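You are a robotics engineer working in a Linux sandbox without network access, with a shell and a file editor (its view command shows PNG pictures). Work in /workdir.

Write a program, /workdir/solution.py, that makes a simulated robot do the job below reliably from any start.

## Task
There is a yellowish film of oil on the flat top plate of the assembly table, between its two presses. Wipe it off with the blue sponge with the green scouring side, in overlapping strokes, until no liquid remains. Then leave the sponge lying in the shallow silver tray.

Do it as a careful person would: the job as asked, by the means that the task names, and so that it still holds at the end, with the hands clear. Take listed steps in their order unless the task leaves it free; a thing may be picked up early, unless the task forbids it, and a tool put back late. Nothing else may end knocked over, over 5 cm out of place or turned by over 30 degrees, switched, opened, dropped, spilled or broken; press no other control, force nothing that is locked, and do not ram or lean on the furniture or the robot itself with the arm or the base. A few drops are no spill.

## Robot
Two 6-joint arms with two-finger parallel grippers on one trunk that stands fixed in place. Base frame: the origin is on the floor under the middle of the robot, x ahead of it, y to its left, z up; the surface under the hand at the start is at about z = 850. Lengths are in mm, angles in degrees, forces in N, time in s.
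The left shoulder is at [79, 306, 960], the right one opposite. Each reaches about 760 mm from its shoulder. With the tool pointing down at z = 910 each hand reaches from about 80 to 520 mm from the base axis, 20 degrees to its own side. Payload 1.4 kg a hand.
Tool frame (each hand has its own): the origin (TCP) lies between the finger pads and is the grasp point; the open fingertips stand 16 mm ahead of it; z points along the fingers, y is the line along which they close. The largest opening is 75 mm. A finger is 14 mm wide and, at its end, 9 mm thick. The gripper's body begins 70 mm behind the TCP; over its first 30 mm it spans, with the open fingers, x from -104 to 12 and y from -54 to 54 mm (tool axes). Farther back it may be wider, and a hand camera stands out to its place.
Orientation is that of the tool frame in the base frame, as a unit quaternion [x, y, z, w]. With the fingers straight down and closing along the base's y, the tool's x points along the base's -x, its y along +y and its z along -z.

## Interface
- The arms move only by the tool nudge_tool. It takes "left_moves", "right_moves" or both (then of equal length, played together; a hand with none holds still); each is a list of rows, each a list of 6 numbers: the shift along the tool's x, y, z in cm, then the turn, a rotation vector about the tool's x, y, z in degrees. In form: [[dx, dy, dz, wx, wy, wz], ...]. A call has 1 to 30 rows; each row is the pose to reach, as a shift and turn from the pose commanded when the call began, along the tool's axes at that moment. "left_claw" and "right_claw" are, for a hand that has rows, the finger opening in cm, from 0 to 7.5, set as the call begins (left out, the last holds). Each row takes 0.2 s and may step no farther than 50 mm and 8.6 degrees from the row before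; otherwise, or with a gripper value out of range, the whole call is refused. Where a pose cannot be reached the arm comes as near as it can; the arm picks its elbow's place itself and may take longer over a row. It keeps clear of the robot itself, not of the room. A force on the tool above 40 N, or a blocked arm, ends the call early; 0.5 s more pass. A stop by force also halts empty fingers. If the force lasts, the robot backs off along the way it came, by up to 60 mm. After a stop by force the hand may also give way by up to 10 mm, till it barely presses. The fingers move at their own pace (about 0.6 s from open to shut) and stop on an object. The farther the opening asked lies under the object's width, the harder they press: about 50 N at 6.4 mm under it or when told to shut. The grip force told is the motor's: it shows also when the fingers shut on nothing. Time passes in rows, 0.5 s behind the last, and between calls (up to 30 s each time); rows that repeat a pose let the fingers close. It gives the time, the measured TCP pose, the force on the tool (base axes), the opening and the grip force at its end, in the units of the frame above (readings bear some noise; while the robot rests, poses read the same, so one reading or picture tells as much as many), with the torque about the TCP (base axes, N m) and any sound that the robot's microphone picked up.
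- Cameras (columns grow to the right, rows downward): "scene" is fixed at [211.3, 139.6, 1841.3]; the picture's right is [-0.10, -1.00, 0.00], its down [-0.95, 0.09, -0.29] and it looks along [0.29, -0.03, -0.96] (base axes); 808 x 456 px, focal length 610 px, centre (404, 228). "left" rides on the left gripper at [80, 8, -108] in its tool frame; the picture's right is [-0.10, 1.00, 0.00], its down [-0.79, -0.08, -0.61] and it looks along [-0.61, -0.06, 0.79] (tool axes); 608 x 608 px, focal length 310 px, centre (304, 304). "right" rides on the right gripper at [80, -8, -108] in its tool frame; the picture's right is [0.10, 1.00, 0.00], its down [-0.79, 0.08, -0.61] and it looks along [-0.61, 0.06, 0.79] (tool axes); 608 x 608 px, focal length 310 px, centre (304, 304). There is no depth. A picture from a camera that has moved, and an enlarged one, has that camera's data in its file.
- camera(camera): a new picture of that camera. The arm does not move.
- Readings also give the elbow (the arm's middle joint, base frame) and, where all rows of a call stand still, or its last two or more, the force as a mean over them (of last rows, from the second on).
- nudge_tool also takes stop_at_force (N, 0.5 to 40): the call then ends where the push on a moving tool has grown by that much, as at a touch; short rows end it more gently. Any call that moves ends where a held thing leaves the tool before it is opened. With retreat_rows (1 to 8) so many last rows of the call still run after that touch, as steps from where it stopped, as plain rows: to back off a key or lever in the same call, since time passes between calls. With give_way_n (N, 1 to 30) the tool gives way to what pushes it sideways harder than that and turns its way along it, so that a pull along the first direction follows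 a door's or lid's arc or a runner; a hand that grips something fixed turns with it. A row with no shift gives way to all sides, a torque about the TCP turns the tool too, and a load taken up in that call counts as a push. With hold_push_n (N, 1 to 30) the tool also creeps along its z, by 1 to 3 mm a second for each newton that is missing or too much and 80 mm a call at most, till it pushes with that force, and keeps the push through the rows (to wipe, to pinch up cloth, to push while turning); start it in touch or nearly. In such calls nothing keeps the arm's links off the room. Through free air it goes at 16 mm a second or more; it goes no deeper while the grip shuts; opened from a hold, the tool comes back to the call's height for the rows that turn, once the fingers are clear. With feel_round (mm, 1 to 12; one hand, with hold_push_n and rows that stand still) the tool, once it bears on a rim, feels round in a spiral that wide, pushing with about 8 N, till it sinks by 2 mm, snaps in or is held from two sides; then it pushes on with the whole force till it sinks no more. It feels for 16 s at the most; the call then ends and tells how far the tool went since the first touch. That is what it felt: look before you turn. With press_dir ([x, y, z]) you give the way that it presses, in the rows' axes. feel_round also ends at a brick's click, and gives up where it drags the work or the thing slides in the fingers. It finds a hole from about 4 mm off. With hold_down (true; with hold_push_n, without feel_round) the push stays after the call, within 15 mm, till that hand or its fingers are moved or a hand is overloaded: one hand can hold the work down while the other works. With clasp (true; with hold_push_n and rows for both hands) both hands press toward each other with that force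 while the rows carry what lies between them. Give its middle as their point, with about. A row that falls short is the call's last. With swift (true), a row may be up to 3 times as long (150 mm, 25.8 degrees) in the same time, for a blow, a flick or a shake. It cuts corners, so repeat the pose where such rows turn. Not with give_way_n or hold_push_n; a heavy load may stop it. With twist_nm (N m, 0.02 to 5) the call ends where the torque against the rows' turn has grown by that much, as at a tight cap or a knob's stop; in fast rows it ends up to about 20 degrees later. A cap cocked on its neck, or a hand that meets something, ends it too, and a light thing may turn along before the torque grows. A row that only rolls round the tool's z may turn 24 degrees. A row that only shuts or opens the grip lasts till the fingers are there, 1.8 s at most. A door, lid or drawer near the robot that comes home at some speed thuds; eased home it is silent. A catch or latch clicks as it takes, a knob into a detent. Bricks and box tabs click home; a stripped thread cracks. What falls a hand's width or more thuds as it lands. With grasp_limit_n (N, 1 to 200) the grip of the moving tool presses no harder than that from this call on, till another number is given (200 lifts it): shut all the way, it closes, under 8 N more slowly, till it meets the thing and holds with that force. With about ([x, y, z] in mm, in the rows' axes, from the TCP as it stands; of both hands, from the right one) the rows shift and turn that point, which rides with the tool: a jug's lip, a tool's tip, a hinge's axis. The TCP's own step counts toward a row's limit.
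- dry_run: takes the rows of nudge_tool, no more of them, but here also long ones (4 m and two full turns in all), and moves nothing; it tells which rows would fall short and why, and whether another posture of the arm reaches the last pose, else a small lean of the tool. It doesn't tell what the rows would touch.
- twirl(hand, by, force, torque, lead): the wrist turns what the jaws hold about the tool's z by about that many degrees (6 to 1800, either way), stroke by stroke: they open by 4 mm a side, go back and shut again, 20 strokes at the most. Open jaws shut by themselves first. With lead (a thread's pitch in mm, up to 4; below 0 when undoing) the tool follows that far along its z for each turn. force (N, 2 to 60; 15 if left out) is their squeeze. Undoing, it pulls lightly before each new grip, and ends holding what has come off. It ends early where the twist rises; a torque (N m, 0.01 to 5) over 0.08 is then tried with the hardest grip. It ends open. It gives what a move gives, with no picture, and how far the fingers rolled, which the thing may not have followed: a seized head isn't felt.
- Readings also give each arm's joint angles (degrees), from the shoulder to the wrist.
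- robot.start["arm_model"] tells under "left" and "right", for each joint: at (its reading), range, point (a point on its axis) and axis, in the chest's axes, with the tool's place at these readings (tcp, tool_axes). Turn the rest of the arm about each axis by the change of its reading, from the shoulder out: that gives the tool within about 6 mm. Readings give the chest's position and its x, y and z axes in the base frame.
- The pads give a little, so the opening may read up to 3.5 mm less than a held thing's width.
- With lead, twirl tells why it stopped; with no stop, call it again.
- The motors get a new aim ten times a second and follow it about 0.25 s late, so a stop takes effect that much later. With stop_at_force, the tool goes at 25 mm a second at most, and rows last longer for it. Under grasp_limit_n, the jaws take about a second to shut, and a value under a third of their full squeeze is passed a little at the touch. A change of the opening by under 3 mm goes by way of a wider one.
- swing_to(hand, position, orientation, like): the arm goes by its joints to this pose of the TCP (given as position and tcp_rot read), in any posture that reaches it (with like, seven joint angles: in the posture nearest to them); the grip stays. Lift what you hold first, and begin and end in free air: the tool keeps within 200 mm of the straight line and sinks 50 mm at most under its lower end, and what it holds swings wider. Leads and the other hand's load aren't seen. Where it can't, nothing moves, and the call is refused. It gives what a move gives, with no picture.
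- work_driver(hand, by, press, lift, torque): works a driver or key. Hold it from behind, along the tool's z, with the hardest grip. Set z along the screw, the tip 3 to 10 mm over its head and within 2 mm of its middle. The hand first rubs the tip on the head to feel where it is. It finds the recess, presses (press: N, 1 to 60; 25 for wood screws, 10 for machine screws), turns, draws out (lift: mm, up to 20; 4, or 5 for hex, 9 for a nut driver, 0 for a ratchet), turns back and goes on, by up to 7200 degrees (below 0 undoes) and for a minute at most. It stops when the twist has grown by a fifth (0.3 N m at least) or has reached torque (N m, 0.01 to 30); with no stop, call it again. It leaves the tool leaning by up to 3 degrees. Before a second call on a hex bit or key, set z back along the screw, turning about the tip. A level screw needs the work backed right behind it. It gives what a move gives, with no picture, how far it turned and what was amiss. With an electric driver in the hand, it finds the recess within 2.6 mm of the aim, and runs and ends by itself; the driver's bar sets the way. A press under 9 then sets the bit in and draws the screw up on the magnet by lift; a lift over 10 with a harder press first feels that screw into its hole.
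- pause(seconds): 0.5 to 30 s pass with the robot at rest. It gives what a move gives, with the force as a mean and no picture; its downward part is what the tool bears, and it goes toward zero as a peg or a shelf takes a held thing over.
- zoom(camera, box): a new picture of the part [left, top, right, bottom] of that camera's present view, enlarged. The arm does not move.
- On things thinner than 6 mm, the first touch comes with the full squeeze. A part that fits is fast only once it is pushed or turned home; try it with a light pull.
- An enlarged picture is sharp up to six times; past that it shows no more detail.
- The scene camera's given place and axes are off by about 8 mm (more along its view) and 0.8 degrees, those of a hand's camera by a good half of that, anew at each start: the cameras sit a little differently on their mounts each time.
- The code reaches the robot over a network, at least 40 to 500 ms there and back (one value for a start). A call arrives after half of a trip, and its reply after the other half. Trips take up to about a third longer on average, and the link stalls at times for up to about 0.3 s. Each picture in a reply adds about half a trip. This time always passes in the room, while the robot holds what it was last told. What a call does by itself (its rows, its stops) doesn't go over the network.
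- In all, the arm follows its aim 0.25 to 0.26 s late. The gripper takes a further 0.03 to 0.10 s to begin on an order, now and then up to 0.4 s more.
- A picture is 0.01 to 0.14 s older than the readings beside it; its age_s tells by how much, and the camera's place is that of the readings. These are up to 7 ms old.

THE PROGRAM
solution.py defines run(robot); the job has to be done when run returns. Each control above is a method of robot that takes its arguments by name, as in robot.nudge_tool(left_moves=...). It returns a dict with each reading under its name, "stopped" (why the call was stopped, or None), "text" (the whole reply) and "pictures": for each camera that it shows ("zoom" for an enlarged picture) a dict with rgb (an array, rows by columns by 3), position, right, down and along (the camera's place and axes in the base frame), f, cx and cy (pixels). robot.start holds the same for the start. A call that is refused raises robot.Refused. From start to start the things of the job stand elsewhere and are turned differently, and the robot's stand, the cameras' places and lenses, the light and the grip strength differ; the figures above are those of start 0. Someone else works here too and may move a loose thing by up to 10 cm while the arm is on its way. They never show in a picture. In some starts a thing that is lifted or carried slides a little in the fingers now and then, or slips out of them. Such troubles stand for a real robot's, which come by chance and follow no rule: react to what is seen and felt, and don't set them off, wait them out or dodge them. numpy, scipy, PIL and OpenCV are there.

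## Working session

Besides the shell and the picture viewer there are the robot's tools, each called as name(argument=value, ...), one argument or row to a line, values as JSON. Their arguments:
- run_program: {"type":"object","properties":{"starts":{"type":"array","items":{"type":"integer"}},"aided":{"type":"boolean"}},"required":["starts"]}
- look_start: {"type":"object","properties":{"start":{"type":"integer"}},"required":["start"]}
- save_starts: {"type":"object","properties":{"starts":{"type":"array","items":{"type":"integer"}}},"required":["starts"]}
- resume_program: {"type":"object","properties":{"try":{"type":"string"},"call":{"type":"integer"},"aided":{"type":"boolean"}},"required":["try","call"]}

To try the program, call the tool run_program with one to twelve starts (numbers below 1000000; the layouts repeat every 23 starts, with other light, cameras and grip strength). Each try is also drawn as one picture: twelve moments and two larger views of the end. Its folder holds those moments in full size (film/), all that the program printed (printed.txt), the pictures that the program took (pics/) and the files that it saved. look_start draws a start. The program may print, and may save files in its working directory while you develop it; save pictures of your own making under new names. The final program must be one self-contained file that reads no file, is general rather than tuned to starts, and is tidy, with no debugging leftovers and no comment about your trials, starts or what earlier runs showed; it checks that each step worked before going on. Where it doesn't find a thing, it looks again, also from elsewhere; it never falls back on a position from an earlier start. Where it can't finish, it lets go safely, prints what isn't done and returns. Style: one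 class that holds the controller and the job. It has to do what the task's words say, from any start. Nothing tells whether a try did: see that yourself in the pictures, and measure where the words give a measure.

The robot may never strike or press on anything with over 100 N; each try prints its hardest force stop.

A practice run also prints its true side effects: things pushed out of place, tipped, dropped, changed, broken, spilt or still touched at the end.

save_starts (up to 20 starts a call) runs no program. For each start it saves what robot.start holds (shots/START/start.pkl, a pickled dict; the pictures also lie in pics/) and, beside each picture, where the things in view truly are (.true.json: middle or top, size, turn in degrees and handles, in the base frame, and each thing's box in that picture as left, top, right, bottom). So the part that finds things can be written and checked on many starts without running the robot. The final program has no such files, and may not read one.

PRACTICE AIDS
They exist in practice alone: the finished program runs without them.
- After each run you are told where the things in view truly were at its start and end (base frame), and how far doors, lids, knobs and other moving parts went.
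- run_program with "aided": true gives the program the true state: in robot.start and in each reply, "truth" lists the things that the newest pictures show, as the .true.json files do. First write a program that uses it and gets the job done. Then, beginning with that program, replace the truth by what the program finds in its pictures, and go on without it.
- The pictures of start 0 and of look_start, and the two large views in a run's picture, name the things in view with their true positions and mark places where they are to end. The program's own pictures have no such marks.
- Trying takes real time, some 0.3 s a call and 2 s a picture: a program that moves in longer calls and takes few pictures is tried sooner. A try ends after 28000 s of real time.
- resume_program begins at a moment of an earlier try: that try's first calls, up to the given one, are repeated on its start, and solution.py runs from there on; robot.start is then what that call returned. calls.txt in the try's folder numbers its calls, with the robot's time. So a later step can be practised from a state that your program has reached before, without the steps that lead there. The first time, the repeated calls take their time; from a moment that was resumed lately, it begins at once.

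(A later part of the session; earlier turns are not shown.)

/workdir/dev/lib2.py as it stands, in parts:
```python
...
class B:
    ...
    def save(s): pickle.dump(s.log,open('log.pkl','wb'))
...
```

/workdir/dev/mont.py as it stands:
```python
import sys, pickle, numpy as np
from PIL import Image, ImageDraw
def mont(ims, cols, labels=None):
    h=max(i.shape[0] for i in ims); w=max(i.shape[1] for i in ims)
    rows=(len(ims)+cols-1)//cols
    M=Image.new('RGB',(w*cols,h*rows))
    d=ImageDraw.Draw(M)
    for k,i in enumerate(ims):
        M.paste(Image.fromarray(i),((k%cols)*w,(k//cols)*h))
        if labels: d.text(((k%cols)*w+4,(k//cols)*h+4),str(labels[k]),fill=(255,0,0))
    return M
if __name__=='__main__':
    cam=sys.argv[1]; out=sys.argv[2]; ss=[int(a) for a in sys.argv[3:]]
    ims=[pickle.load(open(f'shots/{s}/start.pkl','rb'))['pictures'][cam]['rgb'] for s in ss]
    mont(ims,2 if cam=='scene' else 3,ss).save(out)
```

run_program(
  starts=[1,2,3,4,10,14,17,20],
  aided=true,
)

```text
start 1: the program ran to its end; ended at 181 s after 100 calls; force stops 0; side effects: sponge was laid on the spill, not wiped over it; picture: runs/013_start1/film.png
truly, at the start (base frame, mm): sponge middle [454.0, 110.0, 866.0]; weighing tray top [658.0, -46.0, 854.0], turned -131.0 degrees; weighing tray middle [658.0, -46.0, 858.0], turned -131.0 degrees; right press ram middle [728.0, -286.0, 948.0], slid to 0.0 (shut 0.0, open 50.0); left press ram middle [745.0, 180.0, 950.0], slid to 0.0 (shut 0.0, open 50.0)
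truly, at the end (base frame, mm): sponge middle [454.0, 110.0, 866.0]; weighing tray top [658.0, -46.0, 854.0], turned -131.0 degrees; left press ram middle [745.0, 180.0, 950.0], slid to 0.0 (shut 0.0, open 50.0)
truly, parts that move: right press ram slides from 0 (shut) to 50 (open) mm: 0 at the start, 0 to 0 on the way, 0 at the end; left press ram slides from 0 (shut) to 50 (open) mm: 0 at the start, 0 to 0 on the way, 0 at the end
 hand out of reach, approached as far as the arm can: row 1 (row 1: the arm would meet the robot's body; short by 8.0 mm and 2.0 degrees)"]
150.4   follow r err [-35.8  53.4  11.6   4.8  -0.2  13.9] press  F [-0.7, 1.3, 1.2] true [454.  110.  866.   83.6 882. ]
Trying anew: the right hand did not get where it was sent.
156.7 let_go r 
   !! ["right hand out of reach, approached as far as the arm can: row 1 (row 1: the arm would meet the robot's body; short by 7.0 mm and 2.0 degrees)"]
158.5   follow r err [-36.   52.9  11.5   5.2   0.2  13.8] press  F [0.1, 1.6, 1.5] true [454.  110.  866.   83.6 882. ]
Trying anew: the right hand did not get where it was sent.
164.8 let_go r 
   !! ["right hand out of reach, approached as far as the arm can: row 1 (row 1: the arm would meet the robot's body; short by 6.0 mm and 2.0 degrees)"]
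166.5   follow r err [-36.3  52.5  11.4   4.9   0.3  13.9] press  F [2.0, 1.9, 1.5] true [454.  110.  866.   83.6 882. ]
   !! ["right hand out of reach, approached as far as the arm can: row 1 (row 1: the arm would meet the robot's body; short by 5.0 mm and 0.0 degrees)"]
Trying anew: the right hand did not get where it was sent.
172.5 let_go r 
   !! ["right hand out of reach, approached as far as the arm can: row 1 (row 1: the arm would meet the robot's body; short by 6.0 mm and 3.0 degrees)"]
174.1   follow r err [-36.4  52.5  11.2   4.9   0.3  13.9] press  F [1.6, 1.1, 0.3] true [454.  110.  866.   83.6 882. ]
   !! ["right hand out of reach, approached as far as the arm can: row 1 (row 1: the arm would meet the robot's body; short by 5.0 mm and 0.0 degrees)"]
Traceback (most recent call last):
  File "solution.py", line 1218, in run
    try: Wiper(Spy(robot)).run()
         ~~~~~~~~~~~~~~~~~~~~~^^
  File "solution.py", line 1168, in run
    self.withdraw()
    ~~~~~~~~~~~~~^^
  File "solution.py", line 1131, in withdraw
    self.park(hand)
    ~~~~~~~~~^^^^^^
  File "solution.py", line 1197, in g
    try: out=f(s,*a,**k)
             ~^^^^^^^^^^
  File "solution.py", line 683, in park
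    self.travel(hand, goal, 15.0)
    ~~~~~~~~~~~^^^^^^^^^^^^^^^^^^
  File "solution.py", line 1197, in g
    try: out=f(s,*a,**k)
             ~^^^^^^^^^^
  File "solution.py", line 675, in travel
    self.settle(hand, goal, tolerance)
    ~~~~~~~~~~~^^^^^^^^^^^^^^^^^^^^^^^
  File "solution.py", line 593, in settle
    raise RuntimeError(f"the {hand} hand did not get where it was sent")
RuntimeError: the right hand did not get where it was sent

start 2: the program ran to its end; ended at 363 s after 193 calls; force stops 0; side effects: none; picture: runs/013_start2/film.png
truly, at the start (base frame, mm): sponge middle [502.0, -33.0, 866.0]; weighing tray top [768.0, -217.0, 854.0], turned 97.0 degrees; weighing tray middle [768.0, -217.0, 858.0], turned 97.0 degrees; right press ram middle [778.0, -436.0, 948.0], slid to 0.0 (shut 0.0, open 50.0)
truly, at the end (base frame, mm): sponge middle [763.0, -221.0, 870.0]; weighing tray top [768.0, -217.0, 854.0], turned 97.0 degrees
truly, parts that move: right press ram slides from 0 (shut) to 50 (open) mm: 0 at the start, 0 to 0 on the way, 0 at the end; left press ram slides from 0 (shut) to 50 (open) mm: 0 at the start, 0 to 0 on the way, 0 at the end
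.8, 0.5] true [ 761.  -220.   875.    18.2  898. ]
329.2   follow r err [ 0.7  0.7 -0.5  0.1  0.   0.2] press  F [-1.4, -0.5, -0.4] true [ 762.  -220.   875.    18.2  897. ]
333.1   follow r err [  0.6   1.2 -11.9   0.2   0.4  -0.6] press  F [0.4, -0.4, -2.3] true [ 763.  -221.   870.    14.8  886. ]
333.1  let_go r 
333.1 place r 
334.5  follow r err [ 0.8  0.3 -8.5  0.1  0.  -0.4] press  F [1.2, 0.9, -2.4] true [ 763.  -221.   870.    14.8  886. ]
334.5 let_go r 
345.6   follow r err [ 3.7 -0.7  0.3 -0.2  0.1  0.8] press  F [3.6, -0.5, 1.8] true [ 763.  -221.   870.    14.8  886. ]
345.6  travel r want [ 221.7 -386.9  931.4  -20.     0.     0. ] err [ 3.7 -0.7  0.3 -0.2  0.1  0.8] room 88
346.4 park r 
346.4 locate_tray   [ 754.  -223.6   97.5] true [ 768. -217.   97.]
346.4 locate_sponge   [ 750.  -227.8   16. ] true [ 763.  -221.   870.    14.8  886. ] margin 2.0 truemargin 1.2
Trying anew: the sponge is out of reach.
346.4 locate_tray   [ 754.  -223.6   97.5] true [ 768. -217.   97.]
346.4 locate_sponge   [ 750.  -227.8   16. ] true [ 763.  -221.   870.    14.8  886. ] margin 2.0 truemargin 1.2
Trying anew: the sponge is out of reach.
346.4 locate_tray   [ 754.  -223.6   97.5] true [ 768. -217.   97.]
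346.4 locate_sponge   [ 750.  -227.8   16. ] true [ 763.  -221.   870.    14.8  886. ] margin 2.0 truemargin 1.2
Trying anew: the sponge is out of reach.
346.4 locate_tray   [ 754.  -223.6   97.5] true [ 768. -217.   97.]
346.4 locate_sponge   [ 750.  -227.8   16. ] true [ 763.  -221.   870.    14.8  886. ] margin 2.0 truemargin 1.2
Trying anew: the sponge is out of reach.
346.4 locate_tray   [ 754.  -223.6   97.5] true [ 768. -217.   97.]
346.4 locate_sponge   [ 750.  -227.8   16. ] true [ 763.  -221.   870.    14.8  886. ] margin 2.0 truemargin 1.2
Trying anew: the sponge is out of reach.
346.4 locate_tray   [ 754.  -223.6   97.5] true [ 768. -217.   97.]
346.4 locate_sponge   [ 750.  -227.8   16. ] true [ 763.  -221.   870.    14.8  886. ] margin 2.0 truemargin 1.2
Trying anew: the sponge is out of reach.
346.4 locate_tray   [ 754.  -223.6   97.5] true [ 768. -217.   97.]
346.4 locate_sponge   [ 750.  -227.8   16. ] true [ 763.  -221.   870.    14.8  886. ] margin 2.0 truemargin 1.2
Trying anew: the sponge is out of reach.
346.4 locate_tray   [ 754.  -223.6   97.5] true [ 768. -217.   97.]
346.4 locate_sponge   [ 750.  -227.8   16. ] true [ 763.  -221.   870.    14.8  886. ] margin 2.0 truemargin 1.2
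Trying anew: the sponge is out of reach.
Not done.

start 3: the program ran to its end; ended at 390 s after 164 calls; force stops 0; side effects: none; picture: runs/013_start3/film.png
truly, at the start (base frame, mm): sponge middle [495.0, 147.0, 866.0]; weighing tray top [597.0, -77.0, 854.0], turned 89.0 degrees; left closing rod middle [648.0, -567.0, 981.0], turned to -0.0 degrees (shut 0.0, open 80.0); weighing tray middle [597.0, -77.0, 858.0], turned 89.0 degrees
truly, at the end (base frame, mm): sponge middle [610.0, -62.0, 870.0]; weighing tray top [603.0, -76.0, 854.0], turned 86.0 degrees
truly, parts that move: left closing rod turns from 0 (shut) to 80 (open) degrees: -0 at the start, -0 to -0 on the way, -0 at the end; right press ram slides from 0 (shut) to 50 (open) mm: 0 at the start, 0 to 0 on the way, 0 at the end; left press ram slides from 0 (shut) to 50 (open) mm: 0 at the start, 0 to 0 on the way, 0 at the end
08.3  894.2   -4.5   -0.2   -1.4] true [595.  -74.  896.    4.4 913. ]
315.1  follow r err [ 1.3 -0.7  4.6  0.2  0.2  0.4] press  F [-0.2, 0.1, 2.7] true [595. -74. 878.   7. 895.]
316.2   follow r err [ 0.7 -0.9  3.4  0.2 -0.2  0.3] press  F [-0.8, -0.3, 1.4] true [596.  -74.  876.    5.1 894. ]
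320.3   follow r err [ 0.8 -0.3 -2.7  0.1 -0.  -0.1] press  F [0.5, -0.4, -2.1] true [598.  -74.  870.    5.7 886. ]
320.3  let_go r 
320.3 place r 
320.3 let_go r 
332.9   follow r err [-0.9 -0.1 -1.6  0.2  0.1 -0.1] press  F [-2.6, 2.3, -2.2] true [598.  -74.  870.    5.7 886. ]
332.9  travel r want [ 244.7 -401.9  927.6  -20.     0.     0. ] err [-0.9 -0.1 -1.6  0.2  0.1 -0.1] room 43
333.8 park r 
333.8 locate_tray   [608.  -99.8  86. ] true [603. -76.  86.]
333.8 locate_sponge   [602.  -97.7   5. ] true [598.  -74.  870.    5.7 886. ] margin 0.2 truemargin 1.0
349.3   follow r err [ 0.4  2.3  1.8  0.4  0.4 -0.2] press  F [-5.0, -4.6, -1.7] true [598.  -74.  870.    5.7 886. ]
349.3  travel r want [568.1 -79.4 932.  -28.9   0.   44. ] err [ 0.4  2.3  1.8  0.4  0.4 -0.2] room 67
349.3  sight r shift [  3.1 -24.   -6.6] twist [ 3.9 -0.6 -1.6] true [598.  -74.  870.    5.7 886. ]
351.7   follow r err [-1.  -1.   0.1  0.2  0.1 -0. ] press  F [-7.0, -4.2, -1.8] true [598.  -74.  870.    5.7 886. ]
355.9  go r want [603.2 -98.7 910.  -28.9   0.   44. ] err [-1.6 -0.6 -0.8  0.2 -0.1 -0.2] room 57
357.3  follow r err [ 1.6 -1.   3.1 -0.5  0.4  0.5] press  F [-0.7, -1.1, 3.1] true [600.  -74.  870.    7.6 887. ]
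359.0  follow r err [ 1.4 -1.1 -1.6 -0.3  0.1  0.5] press (0, 3.0) F [2.2, 2.8, 4.9] true [600.  -74.  870.    7.6 887. ]
370.5  follow r err [ 5.6 -4.8  3.4 -1.3 -1.1  0.4] press (3.0, 3.0) F [-7.1, -3.1, 3.0] true [608.  -64.  870.   72.2 888. ]
372.1  follow r err [ 6.7 -2.6  4.7 -0.9 -0.9  1.2] press (3.0, 0) F [-1.4, -0.8, 2.5] true [608. -63. 870.  74. 889.]
374.0  follow r err [ 1.3 -0.2 -2.6 -0.2 -0.3  0.2] press  F [-6.3, -2.7, -1.8] true [610.  -62.  870.   75.8 886. ]
374.0 drag   
374.0 let_go r 
387.8   follow r err [-1.1  1.2 -3.1 -0.2 -0.1 -0.5] press  F [0.5, 0.8, 0.4] true [610.  -62.  870.   75.8 886. ]
387.8  travel r want [ 238.1 -394.   928.4  -20.     0.     0. ] err [-1.1  1.2 -3.1 -0.2 -0.1 -0.5] room 51
388.7 park r 
388.7 locate_tray   [608.  -99.8  86. ] true [603. -76.  86.]
388.7 locate_sponge   [614.  -85.7  77. ] true [610.  -62.  870.   75.8 886. ] margin 14.3 truemargin 12.6
The oil is wiped off and the sponge lies in the tray.

start 4: the program ran to its end; ended at 235 s after 111 calls; force stops 1, the hardest at 40 N; side effects: sponge was laid on the spill, not wiped over it; picture: runs/013_start4/film.png
truly, at the start (base frame, mm): sponge middle [466.0, 108.0, 866.0]; weighing tray top [666.0, -73.0, 854.0], turned -86.0 degrees; weighing tray middle [666.0, -73.0, 858.0], turned -86.0 degrees; right press ram middle [728.0, -286.0, 948.0], slid to 0.0 (shut 0.0, open 50.0); left press ram middle [745.0, 180.0, 950.0], slid to 0.0 (shut 0.0, open 50.0)
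truly, at the end (base frame, mm): sponge middle [466.0, 108.0, 866.0]; weighing tray top [666.0, -73.0, 854.0], turned -86.0 degrees; left closing rod middle [598.0, -617.0, 981.0], turned to -0.0 degrees (shut 0.0, open 80.0)
truly, parts that move: right press ram slides from 0 (shut) to 50 (open) mm: 0 at the start, 0 to 0 on the way, 0 at the end; left press ram slides from 0 (shut) to 50 (open) mm: 0 at the start, 0 to 0 on the way, 0 at the end; left closing rod turns from 0 (shut) to 80 (open) degrees: -0 at the start, -0 to -0 on the way, -0 at the end
-6.9  1.6] press  F [-2.5, -0.6, -2.3] true [466.  108.  866.  174.9 882. ]
Trying anew: the right hand did not get where it was sent.
127.9 let_go r 
135.9   follow r err [21.5 25.6 40.7 14.3 -6.6  1.7] press  F [-2.8, -0.4, -2.0] true [466.  108.  866.  174.9 882. ]
Trying anew: the right hand did not get where it was sent.
141.2 let_go r 
150.9   follow r err [21.8 25.2 40.6 14.1 -6.7  1.4] press  F [-3.1, -0.2, -1.6] true [466.  108.  866.  174.9 882. ]
Trying anew: the right hand did not get where it was sent.
156.2 let_go r 
165.1   follow r err [38.7 25.9 39.9 13.  -4.4  5.7] press  F [-2.9, 0.7, -2.4] true [466.  108.  866.  174.9 882. ]
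Trying anew: the right hand did not get where it was sent.
170.2 let_go r 
178.8   follow r err [21.6 25.2 42.  14.3 -6.8  2. ] press  F [-2.3, 0.1, -2.2] true [466.  108.  866.  174.9 882. ]
Trying anew: the right hand did not get where it was sent.
184.1 let_go r 
192.4   follow r err [35.8 25.2 40.  12.8 -4.3  5.3] press  F [-2.0, 1.5, -1.9] true [466.  108.  866.  174.9 882. ]
Trying anew: the right hand did not get where it was sent.
197.5 let_go r 
204.3   follow r err [20.9 24.5 40.2 13.6 -6.8  1.1] press  F [-3.3, -0.3, -1.8] true [466.  108.  866.  174.9 882. ]
Trying anew: the right hand did not get where it was sent.
209.6 let_go r 
215.5   follow r err [38.2 29.1 38.4 14.6 -4.3  5.7] press  F [-2.2, 0.6, -1.7] true [466.  108.  866.  174.9 882. ]
Trying anew: the right hand did not get where it was sent.
220.6 let_go r 
229.4   follow r err [20.8 25.9 40.9 13.8 -6.7  1.7] press  F [-3.1, 0.1, -2.3] true [466.  108.  866.  174.9 882. ]
Traceback (most recent call last):
  File "solution.py", line 1218, in run
    try: Wiper(Spy(robot)).run()
         ~~~~~~~~~~~~~~~~~~~~~^^
  File "solution.py", line 1168, in run
    self.withdraw()
    ~~~~~~~~~~~~~^^
  File "solution.py", line 1131, in withdraw
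    self.park(hand)
    ~~~~~~~~~^^^^^^
  File "solution.py", line 1197, in g
    try: out=f(s,*a,**k)
             ~^^^^^^^^^^
  File "solution.py", line 683, in park
    self.travel(hand, goal, 15.0)
    ~~~~~~~~~~~^^^^^^^^^^^^^^^^^^
  File "solution.py", line 1197, in g
    try: out=f(s,*a,**k)
             ~^^^^^^^^^^
  File "solution.py", line 675, in travel
    self.settle(hand, goal, tolerance)
    ~~~~~~~~~~~^^^^^^^^^^^^^^^^^^^^^^^
  File "solution.py", line 593, in settle
    raise RuntimeError(f"the {hand} hand did not get where it was sent")
RuntimeError: the right hand did not get where it was sent

start 10: the program ran to its end; ended at 523 s after 194 calls; force stops 0; side effects: sponge was laid on the spill, not wiped over it; picture: runs/013_start10/film.png
truly, at the start (base frame, mm): sponge middle [543.0, 105.0, 866.0]; weighing tray top [701.0, -157.0, 854.0], turned -128.0 degrees; weighing tray middle [701.0, -157.0, 858.0], turned -128.0 degrees
truly, at the end (base frame, mm): sponge middle [543.0, 105.0, 866.0]; weighing tray top [701.0, -157.0, 854.0], turned -128.0 degrees
truly, parts that move: left press ram slides from 0 (shut) to 50 (open) mm: 0 at the start, 0 to 0 on the way, 0 at the end; right press ram slides from 0 (shut) to 50 (open) mm: 0 at the start, 0 to 0 on the way, 0 at the end
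  866.  134.5 882. ] margin -277.1 truemargin -279.0
418.7 plan_place r [ 696.9 -142.9  883.    27.7  -11.4   46.4] price 6.3
418.7 plan_place l [ 605.5 -184.6  889.9  -25.1  -22.    59. ] price 121.9
436.4    follow r err [ 3.3 -2.7  4.2 -0.3 -0.5  0.3] press  F [-10.8, -6.0, -2.4] true [543.  105.  866.  134.5 882. ]
439.3   travel r want [527.4  47.2 936.   82.6   0.   44. ] err [ 1.8  0.9  1.1  0.1 -0.4  0.3] room 50
Trying anew: the right hand does not see the sponge where it lay.
439.3 let_go r 
454.5   follow r err [-2.6  1.6 -1.4  0.   0.3 -0.8] press  F [-1.8, 2.0, -1.0] true [543.  105.  866.  134.5 882. ]
454.5  travel r want [ 228.  -398.8  953.6  -20.     0.     0. ] err [-2.6  1.6 -1.4  0.   0.3 -0.8] room 98
455.3 park r 
455.3 locate_tray   [ 695.  -169.8   52. ] true [ 701. -157. -128.]
455.3 locate_sponge   [540.   92.3 134. ] true [543.  105.  866.  134.5 882. ] margin -276.9 truemargin -279.0
455.3 plan_place r [ 694.9 -145.5  883.2   27.8  -11.5   46.9] price 6.3
455.3 plan_place l [ 607.5 -182.1  889.9  -24.9  -22.    59. ] price 121.9
474.3    follow r err [ 1.2  0.   3.1 -0.3 -0.3  0.3] press  F [-6.4, -3.6, -0.9] true [543.  105.  866.  134.5 882. ]
474.3   travel r want [527.7  44.2 937.9  80.    0.   44. ] err [ 1.2  0.   3.1 -0.3 -0.3  0.3] room 51
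Trying anew: the right hand does not see the sponge where it lay.
474.3 let_go r 
488.1   follow r err [-0.8  0.7 -1.1  0.4 -0.  -0.8] press  F [0.3, 0.9, 0.0] true [543.  105.  866.  134.5 882. ]
488.1  travel r want [ 228.  -398.8  953.6  -20.     0.     0. ] err [-0.8  0.7 -1.1  0.4 -0.  -0.8] room 98
488.8 park r 
488.8 locate_tray   [ 695.  -169.8   52. ] true [ 701. -157. -128.]
488.8 locate_sponge   [540.   92.3 134. ] true [543.  105.  866.  134.5 882. ] margin -276.9 truemargin -279.0
488.8 plan_place r [ 693.8 -147.   883.    27.8  -11.4   46.3] price 6.3
488.8 plan_place l [ 607.6 -182.3  889.9  -24.5  -22.    59. ] price 121.9
506.3    follow r err [-0.2  0.7  6.6 -0.1 -0.5  0.1] press  F [-6.8, -3.9, -1.2] true [543.  105.  866.  134.5 882. ]
508.3   travel r want [529.2  42.5 936.   78.7   0.   44. ] err [-0.1  1.2 -0.9 -0.  -0.1 -0.2] room 49
Trying anew: the right hand does not see the sponge where it lay.
508.3 let_go r 
522.3   follow r err [ 0.3 -0.6 -1.   0.  -0.3 -0.1] press  F [-1.8, 1.6, -0.4] true [543.  105.  866.  134.5 882. ]
522.3  travel r want [ 228.  -398.8  953.6  -20.     0.     0. ] err [ 0.3 -0.6 -1.   0.  -0.3 -0.1] room 100
523.1 park r 
Not done.

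start 14: the program ran to its end; ended at 267 s after 109 calls; force stops 0; side effects: none; picture: runs/013_start14/film.png
truly, at the start (base frame, mm): sponge middle [513.0, 140.0, 866.0]; weighing tray top [721.0, 137.0, 854.0], turned 9.0 degrees; weighing tray middle [721.0, 137.0, 858.0], turned 9.0 degrees
truly, at the end (base frame, mm): sponge middle [681.0, 132.0, 870.0]; weighing tray top [721.0, 137.0, 854.0], turned 9.0 degrees
truly, parts that move: left press ram slides from 0 (shut) to 50 (open) mm: 0 at the start, 0 to 0 on the way, 0 at the end; right press ram slides from 0 (shut) to 50 (open) mm: 0 at the start, 0 to 0 on the way, 0 at the end
 want [446.  -65.1 904.4   9.6   2.5  49.7] err [ 0.9  1.3  2.1 -0.1 -0.2  0.1] room 52
157.3  follow l err [-0.6  0.2 -1.8  0.2 -0.1  0.3] press  F [0.9, -0.5, 2.2] true [483.  -68.  869.   11.9 887. ]
159.0  follow l err [-1.5  1.7 -3.1 -0.1  0.8 -0.5] press (0, 3.0) F [0.1, 1.0, 0.9] true [482.  -68.  868.   11.3 886. ]
219.8  follow l err [ 0.1  9.4 -2.3  0.2  2.2 -0.6] press (3.0, 3.0) F [-3.0, 7.4, 2.3] true [484.  -58.  866.    8.9 884. ]
221.5  follow l err [1.1 0.8 2.7 0.4 0.4 0. ] press (3.0, 0) F [-3.8, 5.5, 0.5] true [485.  -58.  867.    8.9 886. ]
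223.3   follow l err [ 0.9 -0.2  1.7  0.1  0.2 -0.1] press  F [0.6, -1.0, -2.9] true [484.  -60.  893.    8.3 912. ]
223.3  go l want [446.1 -55.7 899.    9.8   4.7  49.1] err [ 0.9 -0.2  1.7  0.1  0.2 -0.1] room 55
223.3  check_grip l off [ 2.5 -6.6 -5.4] rot [-10.5  -3.6  -5.2] grip 55.6/4.2 believed [477.  -56.4 890.3  -0.8   2.2  -1.2] true [484.  -60.  893.    8.3 912. ]
223.3 stroke l 
227.0   follow l err [-1.3 -1.8 -1.8 -0.1 -0.3 -0.1] press  F [-2.5, 5.2, -0.6] true [445.  -89.  895.   13.3 913. ]
227.0  travel l want [408.6 -83.8 903.8  11.3   2.6  49.8] err [-1.3 -1.8 -1.8 -0.1 -0.3 -0.1] room 52
227.0 step_aside l 
227.0 oil_left   [] view 1.00
227.0  check_grip l off [ 2.5 -6.9 -5.4] rot [-11.1  -3.9  -5.3] grip 55.6/3.9 believed [437.7 -86.3 892.2  -0.1  -0.5  -0.1] true [444.  -89.  895.   13.3 913. ]
227.0  locate_tray   [703.  140.2   8.5] true [721. 137.   9.]
227.0  plan_place l [645.2 131.1 880.3  21.    2.8  49.4] price 0.1
237.5   follow l err [-0.9 -1.6 -2.1 -0.2  0.4 -0.2] press  F [-10.5, 3.4, -0.5] true [680.  128.  897.   19.8 916. ]
242.7  travel l want [645.2 131.1 904.3  21.    2.8  49.4] err [ 0.6  0.6 -3.  -0.2 -0.  -0.3] room 25
Trying anew: the sponge has slid in the fingers.
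244.8  follow l err [-0.8  0.9 -1.7  0.1 -0.  -0. ] press  F [7.7, -3.6, 0.0] true [680.  132.  873.   23.2 891. ]
249.1  follow l err [ 2.7  0.7  7.7  0.1 -0.7  0.8] press  F [0.7, 0.1, -1.5] true [681.  132.  870.   20.9 886. ]
249.1 let_go l 
264.9   follow l err [-1.7  0.6 -2.1 -0.   0.5  0.7] press  F [-2.0, -2.0, -0.9] true [681.  132.  870.   20.9 886. ]
264.9  travel l want [217.5 375.  938.6  20.    0.    0. ] err [-1.7  0.6 -2.1 -0.   0.5  0.7] room 92
265.8 park l 
265.8 locate_tray   [703.  140.2   9. ] true [721. 137.   9.]
265.8 locate_sponge   [664.  135.3  20. ] true [681.  132.  870.   20.9 886. ] margin 16.9 truemargin 16.3
The oil is wiped off and the sponge lies in the tray.

start 17: the program ran to its end; ended at 222 s after 90 calls; force stops 0; side effects: none; picture: runs/013_start17/film.png
truly, at the start (base frame, mm): sponge middle [501.0, 54.0, 866.0]; weighing tray top [701.0, 45.0, 854.0], turned 147.0 degrees; right press ram middle [778.0, -336.0, 948.0], slid to 0.0 (shut 0.0, open 50.0); weighing tray middle [701.0, 45.0, 858.0], turned 147.0 degrees
truly, at the end (base frame, mm): sponge middle [632.0, 82.0, 870.0]; weighing tray top [693.0, 48.0, 854.0], turned 147.0 degrees
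truly, parts that move: right press ram slides from 0 (shut) to 50 (open) mm: 0 at the start, 0 to 0 on the way, 0 at the end; left press ram slides from 0 (shut) to 50 (open) mm: 0 at the start, 0 to 0 on the way, 0 at the end
 [ 508.  -153.   866.    41.4  882. ]
174.0  follow r err [-6.8  6.6 -2.9  1.   1.6 -0.5] press (3.0, 3.0) F [-5.4, 1.5, 3.4] true [ 501.  -143.   866.    40.5  883. ]
175.7  follow r err [0.5 2.6 2.4 0.3 0.2 0.4] press (3.0, 0) F [-2.6, 0.1, 0.7] true [ 502.  -142.   866.    40.5  883. ]
177.6   follow r err [-1.7  1.5 -2.6  0.2  0.4 -0.1] press  F [0.2, 0.5, -2.7] true [ 500. -143.  886.   40.  904.]
177.6  go r want [ 484.2 -154.9  893.9   41.3    2.    42.9] err [-1.7  1.5 -2.6  0.2  0.4 -0.1] room 29
177.6  check_grip r off [ 6.8  0.3 -0.7] rot [-1.3 -0.5 -0.3] grip 55.7/3.9 believed [ 506.5 -131.3  883.    40.2    1.9   -1.5] true [ 500. -143.  886.   40.  904.]
177.6 stroke r 
181.2   follow r err [ 0.6  0.1  1.6  0.2 -0.2  0.3] press  F [-3.7, -0.2, -0.6] true [ 541.  -149.   899.    37.3  915. ]
181.2  travel r want [ 521.6 -159.   901.4   37.1    0.5   44.4] err [ 0.6  0.1  1.6  0.2 -0.2  0.3] room 25
181.2 step_aside r 
181.2 oil_left   [] view 1.00
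181.2  check_grip r off [ 7.4  0.4 -1. ] rot [-1.6 -0.4 -0.3] grip 55.7/3.4 believed [ 548.6 -138.2  895.5   35.8   -0.1    0.4] true [ 541.  -150.   899.    37.3  915. ]
181.2  locate_tray   [700.   60.8 147.5] true [701.  45. 147.]
181.2  plan_place r [624.2  66.6 879.   58.7   0.4  50.6] price 8.5
191.6   follow r err [ 7.3 -2.8 17.8 -0.9 -1.8  2.1] press  F [-13.5, -7.0, -1.4] true [631.   67.  883.   59.5 901. ]
196.0  travel r want [624.2  66.6 903.   58.7   0.4  50.6] err [ 1.4 -1.   1.6 -0.2 -0.3  0.3] room 17
196.0  check_grip r off [ 6.2  0.5 -1.1] rot [-0.6 -1.  -0.7] grip 55.7/3.5 believed [642.4  94.  900.5  57.7  -0.8   6.1] true [630.   75.  895.   60.1 914. ]
198.5  follow r err [-0.6  1.6  2.   0.3 -0.5  0.5] press  F [13.6, 6.1, -0.1] true [635.   78.  873.   60.1 892. ]
199.6   follow r err [-0.2  1.   2.9 -0.  -0.2  0.3] press  F [9.6, 4.4, 0.2] true [635.   79.  875.   60.6 894. ]
203.8   follow r err [-0.2  2.6 14.   0.1 -0.7  1.1] press  F [0.4, 0.4, -1.4] true [632.  82. 870.  56. 886.]
203.8  let_go r 
203.8 place r 
203.8 let_go r 
219.6   follow r err [ 2.6  0.7  0.8  0.5  0.2 -0.5] press  F [-1.9, 2.1, -1.6] true [632.  82. 870.  56. 886.]
219.6  travel r want [ 238.4 -363.2  920.4  -20.     0.     0. ] err [ 2.6  0.7  0.8  0.5  0.2 -0.5] room 72
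220.5 park r 
220.5 locate_tray   [692.   64.8 147. ] true [693.  48. 147.]
220.5 locate_sponge   [631.   96.7  57. ] true [632.  82. 870.  56. 886.] margin 3.1 truemargin 4.4
The oil is wiped off and the sponge lies in the tray.

start 20: the program ran to its end; ended at 342 s after 142 calls; force stops 0; side effects: sponge was laid on the spill, not wiped over it; picture: runs/013_start20/film.png
truly, at the start (base frame, mm): sponge middle [452.0, 182.0, 866.0]; weighing tray top [678.0, 0.0, 854.0], turned 172.0 degrees; left closing rod middle [598.0, -517.0, 981.0], turned to -0.0 degrees (shut 0.0, open 80.0)
truly, at the end (base frame, mm): sponge middle [411.0, 153.0, 866.0]; weighing tray top [678.0, 0.0, 854.0], turned 172.0 degrees; left closing rod middle [598.0, -517.0, 981.0], turned to -0.0 degrees (shut 0.0, open 80.0); right press ram middle [728.0, -186.0, 948.0], slid to 0.0 (shut 0.0, open 50.0)
truly, parts that move: left closing rod turns from 0 (shut) to 80 (open) degrees: -0 at the start, -0 to -0 on the way, -0 at the end; left press ram slides from 0 (shut) to 50 (open) mm: 0 at the start, 0 to 0 on the way, 0 at the end; right press ram slides from 0 (shut) to 50 (open) mm: 0 at the start, 0 to 0 on the way, 0 at the end
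[84.5 91.2 43.7 29.8 12.9 14.4] press  F [-3.1, -0.2, -0.6] true [411.  153.  866.   21.7 882. ]
Trying anew: the right hand did not get where it was sent.
230.8 let_go r 
   !! ['right hand out of reach, approached as far as the arm can: row 19 (row 19: joint 4 at its end (1 is at the shoulder); short by 4.0 mm and 0.0 degrees)']
240.7   follow r err [ 89.2 100.5  41.8  30.   11.5  12.8] press  F [-5.7, -2.4, -1.5] true [411.  153.  866.   21.7 882. ]
Trying anew: the right hand did not get where it was sent.
246.1 let_go r 
256.1   follow r err [74.9 97.7 40.7 27.8 11.5  9.3] press  F [-8.9, -2.8, -1.0] true [411.  153.  866.   21.7 882. ]
Trying anew: the right hand did not get where it was sent.
261.4 let_go r 
270.6   follow r err [71.4 96.  40.2 29.9 11.   8.5] press  F [-5.7, -2.1, -1.1] true [411.  153.  866.   21.7 882. ]
Trying anew: the right hand did not get where it was sent.
276.0 let_go r 
287.7   follow r err [70.7 97.2 39.4 30.2 11.6  8.4] press  F [-4.6, -0.9, -2.4] true [411.  153.  866.   21.7 882. ]
Trying anew: the right hand did not get where it was sent.
293.1 let_go r 
304.9   follow r err [79.  98.4 41.3 31.  11.2 10.3] press  F [-2.6, -1.2, -1.9] true [411.  153.  866.   21.7 882. ]
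Trying anew: the right hand did not get where it was sent.
310.3 let_go r 
320.9   follow r err [71.6 95.3 38.4 29.8 10.9  8.4] press  F [-4.4, -1.8, -2.4] true [411.  153.  866.   21.7 882. ]
Trying anew: the right hand did not get where it was sent.
326.2 let_go r 
336.2   follow r err [71.9 94.9 38.8 29.5 10.7  8.4] press  F [-3.0, -2.2, -2.1] true [411.  153.  866.   21.7 882. ]
Traceback (most recent call last):
  File "solution.py", line 1218, in run
    try: Wiper(Spy(robot)).run()
         ~~~~~~~~~~~~~~~~~~~~~^^
  File "solution.py", line 1168, in run
    self.withdraw()
    ~~~~~~~~~~~~~^^
  File "solution.py", line 1131, in withdraw
    self.park(hand)
    ~~~~~~~~~^^^^^^
  File "solution.py", line 1197, in g
    try: out=f(s,*a,**k)
             ~^^^^^^^^^^
  File "solution.py", line 683, in park
    self.travel(hand, goal, 15.0)
    ~~~~~~~~~~~^^^^^^^^^^^^^^^^^^
  File "solution.py", line 1197, in g
    try: out=f(s,*a,**k)
             ~^^^^^^^^^^
  File "solution.py", line 675, in travel
    self.settle(hand, goal, tolerance)
    ~~~~~~~~~~~^^^^^^^^^^^^^^^^^^^^^^^
  File "solution.py", line 593, in settle
    raise RuntimeError(f"the {hand} hand did not get where it was sent")
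RuntimeError: the right hand did not get where it was sent
```

```bash
cd /workdir/runs; for s in 1 4 20; do echo == $s; grep -n -m1 -B7 -A1 "Trying anew" 013_start$s/printed.txt | cut -c1-210; done; ls 013_start4/film | head -20; cd ../dev; python - <<'E'
from mont import mont; from PIL import Image; import numpy as np, glob
ims=[]
for s,ks in((4,(2,11)),(20,(11,)),(1,(11,))):
    f=sorted(x for x in glob.glob(f'../runs/013_start{s}/film/*.png') )
    for k in ks: ims.append(np.array(Image.open(f[k]).convert('RGB')))
mont(ims,2).save('a.png')
E
```

```text
== 1
1-  0.0 locate_table   [299.  -34.8  -0.2] -10
2-  7.8  follow r err [ 0.5  2.8 -3.3  0.2  0.3 -0.5] press  F [0.7, -0.5, -4.4] true [454.  110.  866.   83.6 882. ]
3-  7.8 let_go r 
4-   !! ["right hand out of reach, approached as far as the arm can: row 4 (row 4: the arm would meet the robot's body; short by 3.0 mm and 1.0 degrees)"]
5- 20.5   follow r err [-12.1  86.3  -2.8   7.9  -0.8  18.8] press  F [0.8, 2.4, -0.6] true [454.  110.  866.   83.6 882. ]
6:Trying anew: the right hand did not get where it was sent.
7- 26.5 let_go r 
== 4
11- 38.3 park l 
12- 38.3 locate_tray   [673.  -63.8  94. ] true [666. -73. -86.]
13- 38.3 locate_sponge   [473.  115.3 175. ] true [466.  108.  866.  174.9 882. ] margin -180.7 truemargin -180.6
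14- 38.3 locate_oil   3656 mm2 (array([395. , -62.5]), array([455. ,  13.5]))
15- 38.3 plan_place r [646.7 -62.7 877.2   4.    0.1  44.3] price 5.4
16- 38.3 plan_place l [640.6  -4.6 882.1   4.1  -7.1  49.6] price 7.6
17-   !! ["right hand out of reach, approached as far as the arm can: row 19 (row 19: the arm would meet the robot's body; short by 5.0 mm and 3.0 degrees)"]
18:Trying anew: the right arm was stopped: stopped in row 26 (right hand): the force on the tool passed its limit at 40 N (the readings are from after the stop); the commanded pose is now the measured one.
19- 53.4 let_go r 
== 20
31-119.1  follow r err [ 5.7  3.9  1.8 -0.1 -1.8  0.4] press (3.0, 3.0) F [-1.6, -0.5, 2.0] true [415. 155. 866.  20. 883.]
32-120.8  follow r err [ 4.5  3.5  4.8  0.1 -1.7  0.9] press (3.0, 0) F [2.7, 1.1, 1.6] true [413.  154.  866.   20.9 882. ]
33-122.6  follow r err [-0.3  0.8 -1.   0.3 -0.2  0.3] press  F [-6.4, -6.7, -2.3] true [411.  153.  866.   21.7 882. ]
34-122.6 drag   
35-122.6 let_go r 
36-   !! ["right hand out of reach, approached as far as the arm can: row 4 (row 4: the arm would meet the robot's body; short by 3.0 mm and 2.0 degrees)"]
37-136.8   follow r err [ 15.3 143.   -3.9  51.6  -0.2  27.2] press  F [0.5, -0.4, -0.9] true [411.  153.  866.   21.7 882. ]
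38:Trying anew: the right hand did not get where it was sent.
39-142.0 let_go r 
00_0s.png
01_13s.png
02_33s.png
03_39s.png
04_53s.png
05_72s.png
06_89s.png
07_113s.png
08_140s.png
09_170s.png
10_204s.png
11_235s.png
```

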